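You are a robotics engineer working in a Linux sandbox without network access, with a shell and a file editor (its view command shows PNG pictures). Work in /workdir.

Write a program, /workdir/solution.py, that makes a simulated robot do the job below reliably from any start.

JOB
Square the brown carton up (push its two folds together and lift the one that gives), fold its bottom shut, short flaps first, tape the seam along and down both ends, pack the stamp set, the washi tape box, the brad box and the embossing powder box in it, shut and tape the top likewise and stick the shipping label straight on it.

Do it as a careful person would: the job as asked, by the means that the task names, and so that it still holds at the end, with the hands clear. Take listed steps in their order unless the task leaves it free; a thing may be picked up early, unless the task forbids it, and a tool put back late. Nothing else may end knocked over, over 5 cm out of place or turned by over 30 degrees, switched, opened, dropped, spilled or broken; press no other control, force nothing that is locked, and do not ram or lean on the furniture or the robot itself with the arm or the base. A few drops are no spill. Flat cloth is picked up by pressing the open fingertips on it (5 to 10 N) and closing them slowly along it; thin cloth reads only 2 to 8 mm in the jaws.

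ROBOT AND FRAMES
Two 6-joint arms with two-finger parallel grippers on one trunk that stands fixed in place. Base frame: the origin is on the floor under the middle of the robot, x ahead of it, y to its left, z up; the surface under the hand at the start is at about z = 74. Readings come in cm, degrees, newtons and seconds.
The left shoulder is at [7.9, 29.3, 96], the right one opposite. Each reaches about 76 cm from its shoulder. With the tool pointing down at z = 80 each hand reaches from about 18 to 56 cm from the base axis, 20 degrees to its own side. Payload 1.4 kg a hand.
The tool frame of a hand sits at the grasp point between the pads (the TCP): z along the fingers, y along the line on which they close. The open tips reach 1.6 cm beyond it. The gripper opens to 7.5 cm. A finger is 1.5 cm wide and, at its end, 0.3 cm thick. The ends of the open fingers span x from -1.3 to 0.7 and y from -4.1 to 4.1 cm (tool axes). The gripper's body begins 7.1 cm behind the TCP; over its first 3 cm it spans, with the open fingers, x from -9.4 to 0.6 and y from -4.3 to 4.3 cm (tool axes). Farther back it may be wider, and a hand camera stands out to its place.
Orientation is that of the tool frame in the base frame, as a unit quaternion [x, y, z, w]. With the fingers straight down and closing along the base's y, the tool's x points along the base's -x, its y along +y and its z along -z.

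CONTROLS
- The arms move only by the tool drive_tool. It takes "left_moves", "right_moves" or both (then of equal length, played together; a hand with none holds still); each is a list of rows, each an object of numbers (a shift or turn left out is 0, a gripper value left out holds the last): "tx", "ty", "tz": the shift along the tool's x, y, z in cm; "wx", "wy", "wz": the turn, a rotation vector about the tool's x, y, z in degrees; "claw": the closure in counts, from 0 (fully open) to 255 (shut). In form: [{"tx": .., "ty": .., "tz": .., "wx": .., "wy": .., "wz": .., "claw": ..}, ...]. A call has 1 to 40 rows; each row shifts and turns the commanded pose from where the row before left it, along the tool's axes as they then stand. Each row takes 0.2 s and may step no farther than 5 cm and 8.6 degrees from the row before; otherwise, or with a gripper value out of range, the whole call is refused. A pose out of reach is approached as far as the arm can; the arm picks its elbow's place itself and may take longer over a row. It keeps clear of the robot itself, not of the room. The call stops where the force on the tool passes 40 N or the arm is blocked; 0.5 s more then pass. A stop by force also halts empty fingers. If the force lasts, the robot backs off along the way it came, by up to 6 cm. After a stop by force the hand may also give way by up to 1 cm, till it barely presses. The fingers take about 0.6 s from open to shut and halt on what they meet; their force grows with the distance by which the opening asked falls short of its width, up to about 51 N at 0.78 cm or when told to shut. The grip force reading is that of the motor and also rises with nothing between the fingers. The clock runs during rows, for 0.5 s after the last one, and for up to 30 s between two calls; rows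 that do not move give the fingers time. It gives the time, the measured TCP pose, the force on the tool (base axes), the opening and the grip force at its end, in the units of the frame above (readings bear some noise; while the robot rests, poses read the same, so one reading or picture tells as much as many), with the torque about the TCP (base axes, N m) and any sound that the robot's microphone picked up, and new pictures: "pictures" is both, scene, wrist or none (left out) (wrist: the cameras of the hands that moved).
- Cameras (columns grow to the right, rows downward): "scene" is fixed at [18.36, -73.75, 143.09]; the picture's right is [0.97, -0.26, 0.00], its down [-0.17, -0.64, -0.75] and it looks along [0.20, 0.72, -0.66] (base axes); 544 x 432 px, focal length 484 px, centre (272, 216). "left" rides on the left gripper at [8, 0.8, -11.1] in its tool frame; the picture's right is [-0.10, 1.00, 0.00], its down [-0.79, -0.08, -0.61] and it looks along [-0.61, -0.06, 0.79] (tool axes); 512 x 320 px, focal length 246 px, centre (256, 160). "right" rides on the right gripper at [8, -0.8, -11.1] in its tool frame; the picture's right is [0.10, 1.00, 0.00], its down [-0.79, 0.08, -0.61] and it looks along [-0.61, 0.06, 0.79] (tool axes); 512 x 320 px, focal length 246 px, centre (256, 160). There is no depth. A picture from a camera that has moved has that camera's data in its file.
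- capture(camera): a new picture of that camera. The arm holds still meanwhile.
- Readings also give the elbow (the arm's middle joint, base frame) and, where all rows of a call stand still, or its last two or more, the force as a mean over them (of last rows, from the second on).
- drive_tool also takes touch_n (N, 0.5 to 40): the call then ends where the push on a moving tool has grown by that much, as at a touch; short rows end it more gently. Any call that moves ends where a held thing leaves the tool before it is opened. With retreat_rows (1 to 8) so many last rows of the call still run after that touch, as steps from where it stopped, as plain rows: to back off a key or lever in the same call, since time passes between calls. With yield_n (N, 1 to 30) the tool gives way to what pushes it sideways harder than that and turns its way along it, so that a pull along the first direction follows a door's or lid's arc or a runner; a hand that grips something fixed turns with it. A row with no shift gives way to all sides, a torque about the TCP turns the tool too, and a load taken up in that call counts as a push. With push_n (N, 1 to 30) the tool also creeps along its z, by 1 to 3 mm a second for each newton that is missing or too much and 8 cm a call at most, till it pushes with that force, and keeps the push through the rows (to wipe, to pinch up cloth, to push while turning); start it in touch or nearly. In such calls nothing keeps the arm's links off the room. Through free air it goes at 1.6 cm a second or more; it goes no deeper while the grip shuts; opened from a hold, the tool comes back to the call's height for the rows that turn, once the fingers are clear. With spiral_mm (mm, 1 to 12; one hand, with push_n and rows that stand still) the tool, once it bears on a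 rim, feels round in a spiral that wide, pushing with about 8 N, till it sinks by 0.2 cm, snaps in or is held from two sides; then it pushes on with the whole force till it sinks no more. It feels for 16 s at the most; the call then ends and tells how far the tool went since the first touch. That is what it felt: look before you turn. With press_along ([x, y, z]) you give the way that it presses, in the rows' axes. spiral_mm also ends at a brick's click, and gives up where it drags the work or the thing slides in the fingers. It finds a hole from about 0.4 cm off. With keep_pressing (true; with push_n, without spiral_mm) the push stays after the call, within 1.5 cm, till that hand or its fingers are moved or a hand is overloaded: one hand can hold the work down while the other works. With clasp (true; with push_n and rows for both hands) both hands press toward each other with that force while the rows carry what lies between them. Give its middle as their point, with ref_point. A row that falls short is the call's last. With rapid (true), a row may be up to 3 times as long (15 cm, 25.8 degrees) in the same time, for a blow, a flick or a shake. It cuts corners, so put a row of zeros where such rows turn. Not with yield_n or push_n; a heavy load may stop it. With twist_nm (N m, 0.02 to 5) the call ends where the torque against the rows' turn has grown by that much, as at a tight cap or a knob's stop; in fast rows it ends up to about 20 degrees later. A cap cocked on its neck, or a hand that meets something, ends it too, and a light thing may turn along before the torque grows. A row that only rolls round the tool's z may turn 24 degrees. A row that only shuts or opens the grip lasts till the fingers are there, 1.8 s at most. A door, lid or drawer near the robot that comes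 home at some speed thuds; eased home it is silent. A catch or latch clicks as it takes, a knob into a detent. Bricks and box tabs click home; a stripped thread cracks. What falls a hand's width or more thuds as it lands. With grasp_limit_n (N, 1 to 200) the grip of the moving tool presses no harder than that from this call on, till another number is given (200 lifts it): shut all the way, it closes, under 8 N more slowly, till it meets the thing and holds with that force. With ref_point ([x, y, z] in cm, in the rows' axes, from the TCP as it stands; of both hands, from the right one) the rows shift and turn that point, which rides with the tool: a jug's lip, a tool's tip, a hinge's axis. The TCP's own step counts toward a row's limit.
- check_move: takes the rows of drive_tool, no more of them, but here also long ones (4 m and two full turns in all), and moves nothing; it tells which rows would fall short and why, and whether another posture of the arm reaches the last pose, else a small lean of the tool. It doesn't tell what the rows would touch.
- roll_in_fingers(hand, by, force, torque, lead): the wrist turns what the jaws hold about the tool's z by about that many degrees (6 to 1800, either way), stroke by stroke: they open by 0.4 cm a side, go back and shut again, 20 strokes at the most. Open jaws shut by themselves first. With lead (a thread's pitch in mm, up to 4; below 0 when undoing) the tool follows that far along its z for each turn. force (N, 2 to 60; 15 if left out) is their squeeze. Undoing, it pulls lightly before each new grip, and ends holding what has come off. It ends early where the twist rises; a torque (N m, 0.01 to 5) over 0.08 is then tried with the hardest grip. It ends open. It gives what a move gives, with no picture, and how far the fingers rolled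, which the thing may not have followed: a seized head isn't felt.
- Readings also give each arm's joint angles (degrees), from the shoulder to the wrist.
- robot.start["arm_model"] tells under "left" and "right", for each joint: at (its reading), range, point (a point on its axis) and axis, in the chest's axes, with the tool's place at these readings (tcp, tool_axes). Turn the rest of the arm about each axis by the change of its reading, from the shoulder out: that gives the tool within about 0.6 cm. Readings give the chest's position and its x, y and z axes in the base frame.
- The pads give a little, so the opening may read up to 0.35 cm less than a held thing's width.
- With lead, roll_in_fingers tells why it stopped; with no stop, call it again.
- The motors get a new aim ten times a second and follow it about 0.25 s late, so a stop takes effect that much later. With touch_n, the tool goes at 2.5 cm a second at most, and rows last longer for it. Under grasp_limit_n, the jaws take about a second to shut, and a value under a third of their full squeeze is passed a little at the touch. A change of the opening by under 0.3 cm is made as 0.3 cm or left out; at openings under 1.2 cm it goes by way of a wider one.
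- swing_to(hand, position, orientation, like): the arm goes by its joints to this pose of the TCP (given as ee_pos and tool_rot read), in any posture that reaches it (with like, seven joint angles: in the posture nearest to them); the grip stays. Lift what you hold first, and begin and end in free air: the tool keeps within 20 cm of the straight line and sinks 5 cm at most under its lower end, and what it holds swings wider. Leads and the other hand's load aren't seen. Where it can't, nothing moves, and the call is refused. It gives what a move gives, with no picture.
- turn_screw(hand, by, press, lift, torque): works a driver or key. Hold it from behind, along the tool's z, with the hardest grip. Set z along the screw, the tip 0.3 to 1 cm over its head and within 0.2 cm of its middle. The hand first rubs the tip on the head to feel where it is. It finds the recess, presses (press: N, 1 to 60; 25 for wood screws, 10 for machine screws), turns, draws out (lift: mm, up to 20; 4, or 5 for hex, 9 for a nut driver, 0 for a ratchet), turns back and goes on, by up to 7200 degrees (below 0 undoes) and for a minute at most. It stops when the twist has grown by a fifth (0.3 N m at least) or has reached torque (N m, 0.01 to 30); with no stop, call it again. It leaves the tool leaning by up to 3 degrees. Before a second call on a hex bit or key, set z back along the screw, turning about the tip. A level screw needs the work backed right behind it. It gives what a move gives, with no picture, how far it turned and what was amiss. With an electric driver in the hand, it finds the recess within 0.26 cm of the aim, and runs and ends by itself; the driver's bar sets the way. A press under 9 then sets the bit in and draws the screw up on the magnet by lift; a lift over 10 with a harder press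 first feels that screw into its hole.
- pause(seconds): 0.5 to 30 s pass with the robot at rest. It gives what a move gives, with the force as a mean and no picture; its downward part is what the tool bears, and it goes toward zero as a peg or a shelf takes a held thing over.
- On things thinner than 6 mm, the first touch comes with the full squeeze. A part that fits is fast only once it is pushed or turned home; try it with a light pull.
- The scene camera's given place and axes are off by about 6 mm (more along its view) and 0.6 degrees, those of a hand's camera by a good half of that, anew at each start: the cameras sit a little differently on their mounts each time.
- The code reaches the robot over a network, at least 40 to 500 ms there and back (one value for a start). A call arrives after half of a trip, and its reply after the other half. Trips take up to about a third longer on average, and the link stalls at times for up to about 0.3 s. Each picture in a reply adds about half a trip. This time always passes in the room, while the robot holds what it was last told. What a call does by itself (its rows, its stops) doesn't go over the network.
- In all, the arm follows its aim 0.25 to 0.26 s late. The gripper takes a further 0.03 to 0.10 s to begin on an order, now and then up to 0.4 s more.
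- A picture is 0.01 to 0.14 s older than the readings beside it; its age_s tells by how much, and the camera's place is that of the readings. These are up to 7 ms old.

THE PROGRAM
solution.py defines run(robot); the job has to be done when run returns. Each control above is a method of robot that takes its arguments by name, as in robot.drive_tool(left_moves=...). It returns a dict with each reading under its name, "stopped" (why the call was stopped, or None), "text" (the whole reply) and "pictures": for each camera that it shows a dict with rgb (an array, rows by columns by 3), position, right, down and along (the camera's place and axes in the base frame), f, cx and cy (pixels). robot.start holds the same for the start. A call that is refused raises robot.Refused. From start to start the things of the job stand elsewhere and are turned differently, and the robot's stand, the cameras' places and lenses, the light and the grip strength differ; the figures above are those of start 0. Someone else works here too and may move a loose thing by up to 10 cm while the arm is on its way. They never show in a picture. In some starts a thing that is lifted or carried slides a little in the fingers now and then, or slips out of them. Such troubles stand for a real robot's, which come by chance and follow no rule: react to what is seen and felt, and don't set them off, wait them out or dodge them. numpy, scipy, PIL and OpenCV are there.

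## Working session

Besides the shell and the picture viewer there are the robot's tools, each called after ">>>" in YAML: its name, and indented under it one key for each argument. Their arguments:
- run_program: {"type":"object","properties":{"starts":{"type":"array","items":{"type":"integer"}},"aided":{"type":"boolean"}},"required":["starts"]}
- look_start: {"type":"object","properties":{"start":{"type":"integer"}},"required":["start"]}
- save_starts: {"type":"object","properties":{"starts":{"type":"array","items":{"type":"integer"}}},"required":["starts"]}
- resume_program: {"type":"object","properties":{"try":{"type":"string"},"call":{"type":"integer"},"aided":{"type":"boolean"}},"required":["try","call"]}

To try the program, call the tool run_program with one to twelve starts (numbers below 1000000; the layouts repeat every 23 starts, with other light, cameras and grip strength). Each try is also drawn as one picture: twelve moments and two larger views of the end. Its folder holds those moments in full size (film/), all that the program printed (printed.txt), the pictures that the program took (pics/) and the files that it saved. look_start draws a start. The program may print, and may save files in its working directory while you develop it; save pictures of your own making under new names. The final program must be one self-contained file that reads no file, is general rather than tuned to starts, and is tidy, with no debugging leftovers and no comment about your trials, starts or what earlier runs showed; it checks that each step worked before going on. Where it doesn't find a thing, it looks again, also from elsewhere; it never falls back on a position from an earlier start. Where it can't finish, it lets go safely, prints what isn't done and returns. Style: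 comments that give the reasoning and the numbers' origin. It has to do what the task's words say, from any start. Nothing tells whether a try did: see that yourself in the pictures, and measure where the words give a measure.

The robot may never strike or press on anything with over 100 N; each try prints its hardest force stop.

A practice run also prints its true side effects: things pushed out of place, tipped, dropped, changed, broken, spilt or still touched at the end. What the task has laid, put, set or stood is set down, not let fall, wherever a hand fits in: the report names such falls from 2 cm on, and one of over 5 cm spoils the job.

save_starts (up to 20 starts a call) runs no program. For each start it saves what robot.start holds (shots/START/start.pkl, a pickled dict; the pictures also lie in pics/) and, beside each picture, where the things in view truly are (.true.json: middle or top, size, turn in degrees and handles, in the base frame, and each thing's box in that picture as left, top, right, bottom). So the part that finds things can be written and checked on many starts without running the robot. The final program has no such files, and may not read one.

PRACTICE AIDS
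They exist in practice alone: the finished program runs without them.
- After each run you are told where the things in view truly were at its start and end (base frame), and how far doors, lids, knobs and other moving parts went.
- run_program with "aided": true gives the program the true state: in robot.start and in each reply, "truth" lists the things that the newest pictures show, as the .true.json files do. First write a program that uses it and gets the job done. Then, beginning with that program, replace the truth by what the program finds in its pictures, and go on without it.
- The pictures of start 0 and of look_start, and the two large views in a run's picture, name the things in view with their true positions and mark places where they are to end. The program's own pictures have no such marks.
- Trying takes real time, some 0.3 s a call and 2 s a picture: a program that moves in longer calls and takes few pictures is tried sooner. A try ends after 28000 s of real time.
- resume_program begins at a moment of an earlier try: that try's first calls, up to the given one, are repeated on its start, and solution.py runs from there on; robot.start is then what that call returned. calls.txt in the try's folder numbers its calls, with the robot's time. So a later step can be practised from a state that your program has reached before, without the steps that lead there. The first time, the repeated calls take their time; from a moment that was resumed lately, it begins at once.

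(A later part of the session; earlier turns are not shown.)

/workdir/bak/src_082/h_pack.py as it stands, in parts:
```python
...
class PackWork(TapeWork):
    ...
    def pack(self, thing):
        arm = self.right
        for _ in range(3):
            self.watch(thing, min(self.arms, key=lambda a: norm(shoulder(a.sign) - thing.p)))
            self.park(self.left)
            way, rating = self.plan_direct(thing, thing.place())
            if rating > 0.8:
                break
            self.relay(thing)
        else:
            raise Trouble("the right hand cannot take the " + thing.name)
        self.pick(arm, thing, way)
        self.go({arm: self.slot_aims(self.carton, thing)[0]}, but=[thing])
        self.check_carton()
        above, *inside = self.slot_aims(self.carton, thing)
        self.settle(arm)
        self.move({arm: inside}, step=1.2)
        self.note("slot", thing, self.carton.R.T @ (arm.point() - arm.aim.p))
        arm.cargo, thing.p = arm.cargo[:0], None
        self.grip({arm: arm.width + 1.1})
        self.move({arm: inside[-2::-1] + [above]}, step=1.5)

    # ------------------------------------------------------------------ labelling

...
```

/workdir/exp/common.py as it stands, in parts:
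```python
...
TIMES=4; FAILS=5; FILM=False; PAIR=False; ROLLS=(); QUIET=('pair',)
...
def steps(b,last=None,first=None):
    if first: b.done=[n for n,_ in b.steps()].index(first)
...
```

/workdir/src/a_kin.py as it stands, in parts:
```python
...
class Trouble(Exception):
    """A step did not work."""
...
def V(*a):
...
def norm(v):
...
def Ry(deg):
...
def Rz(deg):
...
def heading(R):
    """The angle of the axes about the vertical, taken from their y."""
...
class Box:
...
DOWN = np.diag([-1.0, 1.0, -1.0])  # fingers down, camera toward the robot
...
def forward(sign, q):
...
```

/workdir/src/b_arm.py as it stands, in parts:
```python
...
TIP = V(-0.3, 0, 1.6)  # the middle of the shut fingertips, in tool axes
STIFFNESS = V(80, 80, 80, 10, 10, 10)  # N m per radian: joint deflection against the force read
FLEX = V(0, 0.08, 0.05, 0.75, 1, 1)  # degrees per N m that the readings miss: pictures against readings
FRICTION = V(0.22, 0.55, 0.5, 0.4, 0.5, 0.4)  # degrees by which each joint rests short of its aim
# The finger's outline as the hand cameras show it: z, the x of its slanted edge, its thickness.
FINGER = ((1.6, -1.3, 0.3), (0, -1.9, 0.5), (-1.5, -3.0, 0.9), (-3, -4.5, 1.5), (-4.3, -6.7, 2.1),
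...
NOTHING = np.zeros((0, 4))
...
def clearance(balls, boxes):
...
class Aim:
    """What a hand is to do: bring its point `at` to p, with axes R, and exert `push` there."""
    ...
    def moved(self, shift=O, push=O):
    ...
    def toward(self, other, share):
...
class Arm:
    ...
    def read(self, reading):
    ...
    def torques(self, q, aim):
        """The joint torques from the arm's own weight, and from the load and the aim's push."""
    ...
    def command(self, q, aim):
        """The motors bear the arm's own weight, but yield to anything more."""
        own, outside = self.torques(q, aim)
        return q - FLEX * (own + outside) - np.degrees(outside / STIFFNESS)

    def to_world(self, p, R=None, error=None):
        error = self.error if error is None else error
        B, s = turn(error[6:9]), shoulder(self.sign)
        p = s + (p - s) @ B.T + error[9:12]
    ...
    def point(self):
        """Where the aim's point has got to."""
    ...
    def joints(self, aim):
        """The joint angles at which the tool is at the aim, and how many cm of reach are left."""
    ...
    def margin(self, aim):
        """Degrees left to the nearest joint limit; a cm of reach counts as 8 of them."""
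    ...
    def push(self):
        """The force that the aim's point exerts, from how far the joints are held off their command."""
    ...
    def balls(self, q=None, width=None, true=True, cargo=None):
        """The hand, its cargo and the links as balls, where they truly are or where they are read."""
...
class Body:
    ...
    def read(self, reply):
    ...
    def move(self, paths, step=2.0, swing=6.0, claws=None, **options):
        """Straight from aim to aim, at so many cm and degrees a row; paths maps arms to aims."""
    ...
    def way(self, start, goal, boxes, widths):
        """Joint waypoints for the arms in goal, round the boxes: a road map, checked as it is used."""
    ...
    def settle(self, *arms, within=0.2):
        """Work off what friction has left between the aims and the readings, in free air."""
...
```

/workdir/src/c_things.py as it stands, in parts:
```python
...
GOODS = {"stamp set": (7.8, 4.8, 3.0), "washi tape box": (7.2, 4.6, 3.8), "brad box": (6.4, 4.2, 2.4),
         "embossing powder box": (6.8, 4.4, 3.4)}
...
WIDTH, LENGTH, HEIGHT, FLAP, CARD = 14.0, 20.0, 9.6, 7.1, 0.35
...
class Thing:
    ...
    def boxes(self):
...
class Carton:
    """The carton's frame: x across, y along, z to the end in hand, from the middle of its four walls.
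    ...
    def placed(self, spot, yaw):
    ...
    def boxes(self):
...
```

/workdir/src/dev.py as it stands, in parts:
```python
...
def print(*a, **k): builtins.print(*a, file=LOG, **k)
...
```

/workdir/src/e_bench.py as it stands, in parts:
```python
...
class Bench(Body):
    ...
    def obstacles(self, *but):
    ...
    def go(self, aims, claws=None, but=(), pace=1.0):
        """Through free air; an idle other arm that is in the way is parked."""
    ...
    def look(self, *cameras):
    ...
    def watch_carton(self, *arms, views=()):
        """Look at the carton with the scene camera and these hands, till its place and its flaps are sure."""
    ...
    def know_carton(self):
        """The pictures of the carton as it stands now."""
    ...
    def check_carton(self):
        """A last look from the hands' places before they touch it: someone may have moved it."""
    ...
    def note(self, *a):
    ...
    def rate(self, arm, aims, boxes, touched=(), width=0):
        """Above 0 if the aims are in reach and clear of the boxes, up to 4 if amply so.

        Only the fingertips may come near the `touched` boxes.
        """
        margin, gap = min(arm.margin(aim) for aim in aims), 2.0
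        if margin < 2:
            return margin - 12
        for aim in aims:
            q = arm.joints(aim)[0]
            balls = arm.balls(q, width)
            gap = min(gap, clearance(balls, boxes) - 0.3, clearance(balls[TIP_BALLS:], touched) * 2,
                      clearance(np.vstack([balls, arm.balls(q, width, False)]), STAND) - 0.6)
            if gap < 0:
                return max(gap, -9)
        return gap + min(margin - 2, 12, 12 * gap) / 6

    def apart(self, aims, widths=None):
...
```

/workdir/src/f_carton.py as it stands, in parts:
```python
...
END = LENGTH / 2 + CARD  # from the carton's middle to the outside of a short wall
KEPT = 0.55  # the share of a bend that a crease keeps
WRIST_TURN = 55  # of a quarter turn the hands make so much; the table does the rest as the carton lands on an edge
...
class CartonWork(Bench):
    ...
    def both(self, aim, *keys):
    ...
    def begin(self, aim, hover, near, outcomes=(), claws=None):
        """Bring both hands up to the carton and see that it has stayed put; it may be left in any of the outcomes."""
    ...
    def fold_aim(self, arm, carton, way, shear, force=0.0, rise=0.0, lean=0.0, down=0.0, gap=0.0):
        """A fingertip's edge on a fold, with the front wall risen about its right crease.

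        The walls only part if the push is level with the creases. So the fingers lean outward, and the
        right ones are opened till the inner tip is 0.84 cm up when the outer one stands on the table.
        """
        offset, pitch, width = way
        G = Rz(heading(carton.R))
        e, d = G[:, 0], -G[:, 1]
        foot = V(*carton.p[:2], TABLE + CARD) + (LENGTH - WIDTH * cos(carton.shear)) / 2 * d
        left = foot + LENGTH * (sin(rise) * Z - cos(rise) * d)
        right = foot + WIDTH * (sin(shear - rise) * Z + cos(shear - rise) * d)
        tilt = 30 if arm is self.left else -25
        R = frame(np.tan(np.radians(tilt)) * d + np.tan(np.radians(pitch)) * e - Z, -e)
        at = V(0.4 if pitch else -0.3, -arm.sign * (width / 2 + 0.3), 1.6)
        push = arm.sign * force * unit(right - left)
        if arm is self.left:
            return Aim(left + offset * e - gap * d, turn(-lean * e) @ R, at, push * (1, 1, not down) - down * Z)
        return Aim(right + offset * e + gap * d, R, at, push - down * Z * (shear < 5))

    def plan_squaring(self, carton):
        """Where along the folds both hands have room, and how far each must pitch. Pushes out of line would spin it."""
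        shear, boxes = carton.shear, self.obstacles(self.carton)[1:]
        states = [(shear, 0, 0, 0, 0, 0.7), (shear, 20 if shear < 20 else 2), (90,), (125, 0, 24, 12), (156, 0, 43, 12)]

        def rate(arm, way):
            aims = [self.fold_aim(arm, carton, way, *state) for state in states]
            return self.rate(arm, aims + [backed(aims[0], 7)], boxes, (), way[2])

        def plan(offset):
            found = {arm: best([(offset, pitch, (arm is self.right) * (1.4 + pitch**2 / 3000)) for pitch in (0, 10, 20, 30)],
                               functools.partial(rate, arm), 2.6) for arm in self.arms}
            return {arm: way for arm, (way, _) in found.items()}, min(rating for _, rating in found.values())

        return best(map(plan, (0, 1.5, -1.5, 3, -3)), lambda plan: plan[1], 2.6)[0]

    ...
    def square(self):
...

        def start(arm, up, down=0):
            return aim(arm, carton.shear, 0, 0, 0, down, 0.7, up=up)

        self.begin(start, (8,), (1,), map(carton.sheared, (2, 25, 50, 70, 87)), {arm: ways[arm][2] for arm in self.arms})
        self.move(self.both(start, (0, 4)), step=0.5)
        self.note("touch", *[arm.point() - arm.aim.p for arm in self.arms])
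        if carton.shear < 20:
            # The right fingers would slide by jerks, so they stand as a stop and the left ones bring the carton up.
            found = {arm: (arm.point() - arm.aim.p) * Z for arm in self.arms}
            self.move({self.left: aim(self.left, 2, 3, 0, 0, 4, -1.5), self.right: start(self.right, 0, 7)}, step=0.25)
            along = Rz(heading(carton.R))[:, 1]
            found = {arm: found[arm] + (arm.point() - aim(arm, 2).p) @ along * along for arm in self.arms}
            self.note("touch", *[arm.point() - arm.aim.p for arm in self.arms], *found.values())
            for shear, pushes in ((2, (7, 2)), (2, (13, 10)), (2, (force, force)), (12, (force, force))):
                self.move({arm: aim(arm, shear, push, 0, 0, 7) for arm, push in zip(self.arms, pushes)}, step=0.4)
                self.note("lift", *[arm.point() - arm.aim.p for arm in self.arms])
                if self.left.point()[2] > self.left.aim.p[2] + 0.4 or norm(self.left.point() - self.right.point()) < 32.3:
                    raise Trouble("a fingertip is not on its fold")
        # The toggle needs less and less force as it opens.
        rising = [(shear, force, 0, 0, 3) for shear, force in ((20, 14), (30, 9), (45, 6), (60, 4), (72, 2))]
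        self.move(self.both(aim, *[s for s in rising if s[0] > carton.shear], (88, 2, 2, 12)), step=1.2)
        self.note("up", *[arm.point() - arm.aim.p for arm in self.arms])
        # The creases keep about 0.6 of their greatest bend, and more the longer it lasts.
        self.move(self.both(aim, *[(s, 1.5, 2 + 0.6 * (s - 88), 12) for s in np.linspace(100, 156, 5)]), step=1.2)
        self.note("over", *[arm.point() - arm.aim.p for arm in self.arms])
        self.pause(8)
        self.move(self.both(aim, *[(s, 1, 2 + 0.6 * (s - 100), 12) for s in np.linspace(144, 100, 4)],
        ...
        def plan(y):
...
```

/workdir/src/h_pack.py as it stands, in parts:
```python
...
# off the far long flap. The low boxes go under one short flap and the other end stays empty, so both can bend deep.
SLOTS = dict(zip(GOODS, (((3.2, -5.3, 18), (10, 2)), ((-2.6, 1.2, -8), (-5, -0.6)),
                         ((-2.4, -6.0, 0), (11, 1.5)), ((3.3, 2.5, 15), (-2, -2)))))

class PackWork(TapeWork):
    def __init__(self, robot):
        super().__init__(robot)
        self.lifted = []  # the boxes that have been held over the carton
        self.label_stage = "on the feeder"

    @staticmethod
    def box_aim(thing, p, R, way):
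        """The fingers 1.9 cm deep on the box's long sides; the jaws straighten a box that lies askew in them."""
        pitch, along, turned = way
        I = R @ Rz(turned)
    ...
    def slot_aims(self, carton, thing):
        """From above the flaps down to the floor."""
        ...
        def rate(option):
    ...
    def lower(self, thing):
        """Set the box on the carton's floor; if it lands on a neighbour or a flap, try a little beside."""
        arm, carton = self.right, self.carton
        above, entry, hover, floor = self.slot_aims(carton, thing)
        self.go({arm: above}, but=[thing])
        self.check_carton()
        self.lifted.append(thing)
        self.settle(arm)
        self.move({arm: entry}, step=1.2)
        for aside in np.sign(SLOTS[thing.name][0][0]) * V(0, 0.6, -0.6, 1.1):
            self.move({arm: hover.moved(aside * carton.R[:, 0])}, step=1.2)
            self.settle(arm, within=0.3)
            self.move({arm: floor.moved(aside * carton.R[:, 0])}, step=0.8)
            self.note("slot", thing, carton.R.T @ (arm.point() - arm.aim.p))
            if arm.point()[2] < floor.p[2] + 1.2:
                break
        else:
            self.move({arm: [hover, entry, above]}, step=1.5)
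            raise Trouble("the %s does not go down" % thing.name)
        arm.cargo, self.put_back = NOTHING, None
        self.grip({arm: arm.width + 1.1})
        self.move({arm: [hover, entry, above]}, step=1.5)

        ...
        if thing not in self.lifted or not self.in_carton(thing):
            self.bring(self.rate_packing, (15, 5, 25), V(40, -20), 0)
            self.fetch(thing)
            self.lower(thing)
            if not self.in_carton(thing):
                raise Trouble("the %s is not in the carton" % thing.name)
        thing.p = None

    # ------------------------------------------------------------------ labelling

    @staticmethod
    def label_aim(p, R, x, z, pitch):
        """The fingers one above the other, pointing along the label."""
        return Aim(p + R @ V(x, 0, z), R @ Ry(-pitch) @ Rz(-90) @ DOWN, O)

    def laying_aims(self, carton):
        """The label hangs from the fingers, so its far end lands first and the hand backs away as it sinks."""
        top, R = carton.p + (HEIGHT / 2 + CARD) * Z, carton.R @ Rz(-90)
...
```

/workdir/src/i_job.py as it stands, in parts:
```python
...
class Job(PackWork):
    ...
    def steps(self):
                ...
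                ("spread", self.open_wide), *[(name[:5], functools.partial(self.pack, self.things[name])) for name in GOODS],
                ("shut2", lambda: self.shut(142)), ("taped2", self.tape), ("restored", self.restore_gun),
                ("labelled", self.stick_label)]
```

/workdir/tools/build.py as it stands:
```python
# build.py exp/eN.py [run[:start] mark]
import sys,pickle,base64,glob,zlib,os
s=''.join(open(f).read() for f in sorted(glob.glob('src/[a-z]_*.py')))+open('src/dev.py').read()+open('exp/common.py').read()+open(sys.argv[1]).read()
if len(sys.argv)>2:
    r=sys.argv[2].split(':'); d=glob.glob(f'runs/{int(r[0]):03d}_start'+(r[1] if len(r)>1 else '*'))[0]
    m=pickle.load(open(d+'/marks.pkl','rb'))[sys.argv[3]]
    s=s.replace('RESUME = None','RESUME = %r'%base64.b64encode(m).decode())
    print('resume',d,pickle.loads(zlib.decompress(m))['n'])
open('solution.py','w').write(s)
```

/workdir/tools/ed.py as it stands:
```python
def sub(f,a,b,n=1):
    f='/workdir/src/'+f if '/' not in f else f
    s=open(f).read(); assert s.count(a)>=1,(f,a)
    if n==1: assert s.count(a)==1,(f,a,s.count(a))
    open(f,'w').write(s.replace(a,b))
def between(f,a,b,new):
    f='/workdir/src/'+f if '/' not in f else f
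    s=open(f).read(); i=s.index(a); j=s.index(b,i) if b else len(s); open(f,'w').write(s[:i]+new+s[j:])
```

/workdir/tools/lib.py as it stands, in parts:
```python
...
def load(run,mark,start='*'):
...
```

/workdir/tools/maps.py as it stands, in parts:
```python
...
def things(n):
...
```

```bash
cd /workdir; export OMP_NUM_THREADS=1 OPENBLAS_NUM_THREADS=1; python - <<'E'
exec(open('tools/ed.py').read())
sub('b_arm.py','''        own, outside = self.torques(q, aim)
        return q - FLEX * (own + outside) - np.degrees(outside / STIFFNESS)
''','''        own, outside = self.torques(q, aim)
        ahead = -FLEX * (own + outside) - np.degrees(outside / STIFFNESS)
        if aim.push.any():
            ahead *= min(1, MOST_AHEAD / norm(forward(self.sign, q + ahead)[0] - forward(self.sign, q)[0]))
        return q + ahead
''')
sub('b_arm.py','''# The finger's outline''','''MOST_AHEAD = 10.2  # cm; a tool that stands about 12 cm off its command counts as blocked
# The finger's outline''')
f='f_carton.py'
between(f,"        def start(arm, up, down=0):","        # The toggle needs",'''        def start(arm, up, down=0):
            return aim(arm, carton.shear, 0, 0, upright, down, 0.7, up=up)

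        def missed(arm, axis):
            return (arm.point() - aim(arm, 2).p) @ axis * axis

        left, right, along, upright = *self.arms, Rz(heading(carton.R))[:, 1], -LEFT_TILT * (carton.shear < 20)
        self.begin(start, (8,), (1,), map(carton.sheared, (2, 25, 50, 70, 87)), {arm: ways[arm][2] for arm in self.arms})
        self.move(self.both(start, (-0.3, 4)), step=0.5)
        if carton.shear < 20:
            # Leaning fingers wedge when they slide on the table. So the right ones stand still as a stop, and the
            # left ones bring the carton up to them upright.
            found = {left: missed(left, Z), right: missed(right, Z) + missed(right, along)}
            self.move({left: aim(left, 2, 4, 0, upright, 2.5, found[right] @ along - 1), right: aim(right, 2, 0, 0, 0, 7)}, step=0.4)
            self.note("touch", *[arm.point() - aim(arm, 2).p for arm in self.arms], *found.values())
            found[left] = found[left] + missed(left, along)
            self.move({left: aim(left, 2, 4, 0, 0, 3, up=0.3)}, swing=3)
            found = {arm: found[arm] + missed(arm, Z) + missed(arm, along) for arm in self.arms}
            self.note("touch", *found.values(), norm(left.point() - right.point()))
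            for shear, pushes in ((2, (7, 2)), (2, (13, 10)), (2, (force, force)), (12, (force, force))):
                self.move({arm: aim(arm, shear, push, 0, 0, 7) for arm, push in zip(self.arms, pushes)}, step=0.4)
                self.note("lift", *[arm.point() - arm.aim.p for arm in self.arms])
                if left.point()[2] > left.aim.p[2] + 0.4 or norm(left.point() - right.point()) < 32.3:
                    raise Trouble("a fingertip is not on its fold")
''')
sub(f,"tilt = 30 if arm is self.left else -25","tilt = LEFT_TILT if arm is self.left else -RIGHT_TILT")
sub(f,"KEPT = 0.55","LEFT_TILT, RIGHT_TILT = 30, 25  # so far outward the fingers lean at the folds\nKEPT = 0.55")
sub(f,"states = [(shear, 0, 0, 0, 0, 0.7), (shear, 20 if shear < 20 else 2),","states = [(shear, 0, 0, -LEFT_TILT * (shear < 20), 0, 0.7), (shear, 20 if shear < 20 else 2),")
f='h_pack.py'
between(f,"SLOTS = dict","\n\nclass PackWork",'''SLOTS = dict(zip(GOODS, (((3.2, -5.6, 18), (10, 2)), ((-2.6, 2.4, -8), (-6, -1.6)),
                         ((-2.4, -6.3, 0), (12, 1.6)), ((3.3, 2.8, 15), (-3, -2.1)))))
''')
between(f,"        above, entry, hover, floor = self.slot_aims(carton, thing)\n        self.go","        for aside",'''        self.go({arm: self.slot_aims(self.carton, thing)[0]}, but=[thing])
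        self.watch_carton(arm, views=self.look(arm))
        carton = self.carton
        above, entry, hover, floor = aims = self.slot_aims(carton, thing)
        if self.rate(arm, aims, self.obstacles(carton, thing)[1:], (), 5) < -0.5:
            raise Trouble("the carton is not where it was")
        self.lifted.append(thing)
        self.move({arm: above})
        self.settle(arm)
        self.move({arm: entry}, step=1.2)
''')
sub(f,'''        arm, carton = self.right, self.carton
        self.go({arm: self.slot''','''        arm = self.right
        self.go({arm: self.slot''')
sub(f,'''    # ------------------------------------------------------------------ labelling
''','''    def close_up(self):
        """Slide the tall boxes up to the low ones under a fingertip, so that a short flap can pass them."""
        self.know_carton()
        arm, carton = self.right, self.carton
        for name in list(GOODS)[:0:-2]:
            x, y, tilt = SLOTS[name][0]

            def aim(slid, up, force=0):
                p = V(x, y + 0.3 - slid, CARD - HEIGHT / 2 + GOODS[name][2] + up)
                return Aim(carton.p + carton.R @ p, carton.R @ Ry(-tilt) @ Rz(90) @ Ry(-14) @ DOWN, TIP,
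                           -force * carton.R @ V(0, 0.5 * (slid > 0), 1))

            above, entry = self.slot_aims(carton, self.things[name])[:2]
            self.go({arm: above}, {arm: 0})
            self.check_carton()
            self.move({arm: [entry, aim(0, 3)]}, step=1.5)
            self.settle(arm)
            self.move({arm: [aim(0, 0), aim(0, 0, 3), aim(2, 0, 3)]}, step=0.5)
            self.note("slid", carton.R.T @ (arm.point() - arm.aim.p))
            self.move({arm: [aim(1.8, 0), aim(1.8, 3), entry, above]}, step=1.5)
        self.watched = []

    # ------------------------------------------------------------------ labelling
''')
sub('i_job.py','''("shut2", lambda''','''("closed", self.close_up), ("shut2", lambda''')
E
cat > /tmp/t.py <<'E'
exec(open('/workdir/tools/lib.py').read())
b=load(96,'held',2); arm=b.right; arm.error[:]=0; arm.load=None
for yaw in (-20,-10,0,10,20,30):
    c=Carton(V(41,-22,74.2+4.8),Rz(yaw)); c.flaps[0]=(0,-25,0,-25); c.flaps[1]=90; placed=[]; o=[]
    for name in GOODS:
        t=b.things[name]; A=b.slot_aims(c,t); path=[a.toward(z,k) for a,z in zip(A,A[1:]) for k in (0,.33,.67,1)]
        Bs=[arm.balls(arm.joints(a)[0],GOODS[name][1]+w,cargo=NOTHING) for a in path for w in (0,1.1)]
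        o.append([min(clearance(B[:-15],c.boxes()[:8]) for B in Bs[::2]),min(clearance(B[-2:],c.boxes()[:8])+.9 for B in Bs),min(3,min(clearance(B[:-15],placed) for B in Bs))])
        x,y,_=SLOTS[name][0]; placed.append(Box(c.p+c.R@V(x,y,-4.3+GOODS[name][2]/2),c.R@Rz(90),GOODS[name]))
    print(13-yaw,np.round(o,1).tolist())
for name in list(GOODS)[:0:-2]:
    x,y,tilt=SLOTS[name][0]; c=c.placed(c.p,10)
    for slid in (0,2):
        a=Aim(c.p+c.R@V(x,y+.3-slid,CARD-4.8+GOODS[name][2]),c.R@Ry(-tilt)@Rz(90)@Ry(-14)@DOWN); B=arm.balls(arm.joints(a)[0],0,cargo=NOTHING)
        print(name,clearance(B[:-15],c.boxes()[:8]),clearance(B[-2:],c.boxes()[:8])+.9,arm.margin(a))
E
python /tmp/t.py
```

```text
33 [[0.6, 1.5, 3.0], [0.4, 1.3, 1.9], [-0.1, 0.8, 0.0], [0.2, 3.1, 0.1]]
23 [[0.6, 1.3, 3.0], [0.4, 0.9, 1.9], [-0.1, 0.1, 0.0], [0.2, 3.0, 0.1]]
13 [[0.6, 1.4, 3.0], [0.4, 0.7, 1.9], [-0.1, -0.4, 0.0], [0.2, 2.9, 0.1]]
3 [[0.6, 1.5, 3.0], [0.4, 0.5, 1.9], [-0.1, -0.6, 0.0], [0.2, 2.8, 0.1]]
-7 [[0.6, 1.8, 3.0], [0.4, 0.4, 1.9], [-0.1, -0.6, 0.0], [0.2, 2.7, 0.1]]
-17 [[0.6, 2.0, 3.0], [0.4, 0.3, 1.9], [-0.1, -0.2, 0.0], [0.2, 2.7, 0.1]]
embossing powder box 0.8408455436201225 4.578436973187095 35.324194242704095
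embossing powder box -0.9570670771372374 4.47947137818079 32.07675321150583
washi tape box 0.7741804900474625 2.3195706930687634 34.63167595408663
washi tape box -1.0384350840258327 2.2130319911374943 31.376523492892133
```

```bash
cd /workdir; export OMP_NUM_THREADS=1 OPENBLAS_NUM_THREADS=1; python - <<'E'
exec(open('tools/ed.py').read())
f='h_pack.py'
sub(f,"((-2.4, -6.3, 0), (12, 1.6))","((-2.4, -6.3, 0), (10, 1.8))")
sub(f,"Rz(90) @ Ry(-14) @ DOWN","Rz(90) @ Ry(5 * slid - 13) @ DOWN")
E
sed -i 's/Ry(-14)/Ry(5*slid-13)/' /tmp/t.py; python /tmp/t.py | tail -8; SHOW=bring python tools/world.py 0,2,3,5,6,19 square | cut -c1-200
cat > exp/e1.py <<'E'
QUIET=('pair','check','confirm','leaflet','stage','seize'); TIMES=3
def main(b):
    steps(b,'square')
E
python tools/build.py exp/e1.py
```

```text
13 [[0.6, 1.4, 3.0], [0.4, 0.7, 1.9], [-0.5, -0.3, 0.0], [0.2, 2.9, 0.1]]
3 [[0.6, 1.5, 3.0], [0.4, 0.5, 1.9], [-0.5, -0.5, 0.0], [0.2, 2.8, 0.1]]
-7 [[0.6, 1.8, 3.0], [0.4, 0.4, 1.9], [-0.5, -0.4, 0.0], [0.2, 2.7, 0.1]]
-17 [[0.6, 2.0, 3.0], [0.4, 0.3, 1.9], [-0.5, -0.1, 0.1], [0.2, 2.7, 0.1]]
embossing powder box 0.649548495818904 4.580793519720766 35.820454359439964
embossing powder box 0.6097380142353026 4.149918990439302 37.6205587305446
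washi tape box 1.0358696844254625 2.3250449319060054 35.128102663118824
washi tape box 1.3333927137167472 1.919104857921091 36.88572772525116
0 ok 2s calls 34 rows 301 pics 14 | drag C(38,-18,-10)
2 ok 2s calls 34 rows 314 pics 14 | drag C(32,-18,0)
3 ok 2s calls 27 rows 242 pics 9 | !!room -0.1 square_up.square.move | !!room -2.3 square_up.square.move | !!room -3.3 square_up.square.move | !!room -4.0 square_up.square.move
5 ok 2s calls 34 rows 302 pics 14 | drag C(36,-28,-0)
6 ok 2s calls 27 rows 254 pics 9 | 
19 ok 2s calls 34 rows 313 pics 14 | drag C(38,-24,-0)
```

```bash
cd /workdir; export OMP_NUM_THREADS=1 OPENBLAS_NUM_THREADS=1; python - <<'E'
exec(open('tools/ed.py').read())
sub('h_pack.py',"((-2.4, -6.3, 0), (10, 1.8))","((-2.4, -6.3, 0), (12, 1.6))")
sub('e_bench.py','''            if gap < 0:
                return max(gap, -9)
        return gap + min(margin - 2, 12, 12 * gap) / 6
''','''            if gap < -1:
                break
        return max(gap, -9) + np.clip(12 * gap, 0, min(margin - 2, 12)) / 6
''')
E
SHOW=bring,pull python tools/world.py all square | cut -c1-200; python tools/build.py exp/e1.py
```

```text
0 ok 2s calls 34 rows 301 pics 14 | drag C(38,-18,-10)
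1 ok 1s calls 27 rows 262 pics 9 | !!margin left 0.9 square_up.square.move
2 ok 2s calls 34 rows 314 pics 14 | drag C(32,-18,0)
3 ok 4s calls 45 rows 415 pics 17 | AGAIN no room at the carton's folds | pull brad  [45.0, -2.9, 77.0] ([5.2, 3.0, 0.0] left (25 0 -90)) 1.9 | drag C(34,-16,-0)
4 ok 2s calls 27 rows 252 pics 9 | 
5 ok 2s calls 34 rows 302 pics 14 | drag C(36,-28,-0)
6 ok 2s calls 27 rows 254 pics 9 | 
7 ok 2s calls 27 rows 259 pics 9 | 
8 ok 2s calls 27 rows 245 pics 9 | !!margin left 0.0 square_up.square.move
9 ok 1s calls 27 rows 251 pics 9 | 
10 ok 1s calls 27 rows 252 pics 9 | 
11 ok 1s calls 27 rows 280 pics 9 | 
12 ok 1s calls 27 rows 257 pics 9 | 
13 ok 1s calls 27 rows 260 pics 9 | 
14 ok 1s calls 27 rows 265 pics 9 | 
15 ok 1s calls 27 rows 246 pics 9 | 
16 ok 1s calls 27 rows 258 pics 9 | !!margin left 0.0 begin.go.travel | !!margin left 0.0 square.begin.move
17 ok 1s calls 27 rows 277 pics 9 | 
18 ok 1s calls 27 rows 262 pics 9 | !!margin left 0.0 square_up.square.move
19 ok 2s calls 34 rows 313 pics 14 | drag C(38,-24,-0)
20 ok 1s calls 27 rows 256 pics 9 | 
21 ok 1s calls 27 rows 264 pics 9 | 
22 ok 1s calls 27 rows 254 pics 9 | 
```

```bash
cd /workdir; export OMP_NUM_THREADS=1 OPENBLAS_NUM_THREADS=1; python - <<'E'
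exec(open('tools/ed.py').read())
f='f_carton.py'
between(f,"        shear, boxes = carton.shear, self.obstacles(self.carton)[1:]","        def plan(offset):",'''        shear, boxes = carton.shear, self.obstacles(self.carton)[1:]
        states = [(shear, 0, 0, -LEFT_TILT * (shear < 20), 0, 0.7), (90,), (125, 0, 24, 12), (156, 0, 43, 12)]
        states += [(2, 4, 0, -LEFT_TILT, 2.5, -2), (2, 22, 0, 0, 7)] if shear < 20 else [(shear, 2)]

        def rate(arm, way):
            aims = [self.fold_aim(arm, carton, way, *state) for state in states]
            return self.rate(arm, aims + [aims[0].moved(7 * Z)], boxes, (), way[2])

''')
sub(f,"self.begin(start, (8,), (1,)","self.begin(start, (7,), (1,)")
E
SHOW=bring,pull python tools/world.py all square | cut -c1-200 | grep -v '| $'; python tools/build.py exp/e1.py
```

```text
0 ok 2s calls 34 rows 300 pics 14 | drag C(38,-18,-10)
2 ok 2s calls 34 rows 313 pics 14 | drag C(32,-18,0)
3 ok 4s calls 45 rows 414 pics 17 | AGAIN no room at the carton's folds | pull brad  [45.0, -2.9, 77.0] ([5.2, 3.0, 0.0] left (25 0 -90)) 1.9 | drag C(34,-18,-0)
5 ok 2s calls 34 rows 301 pics 14 | drag C(36,-28,-0)
8 ok 2s calls 34 rows 300 pics 14 | drag C(40,-26,-10)
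9 ok 3s calls 34 rows 315 pics 14 | drag C(42,-26,-0)
14 ok 1s calls 27 rows 262 pics 9 | !!margin right 0.6 square_up.square.move | !!margin right 0.6 peer.go.travel
19 ok 2s calls 34 rows 312 pics 14 | drag C(38,-24,-0)
```

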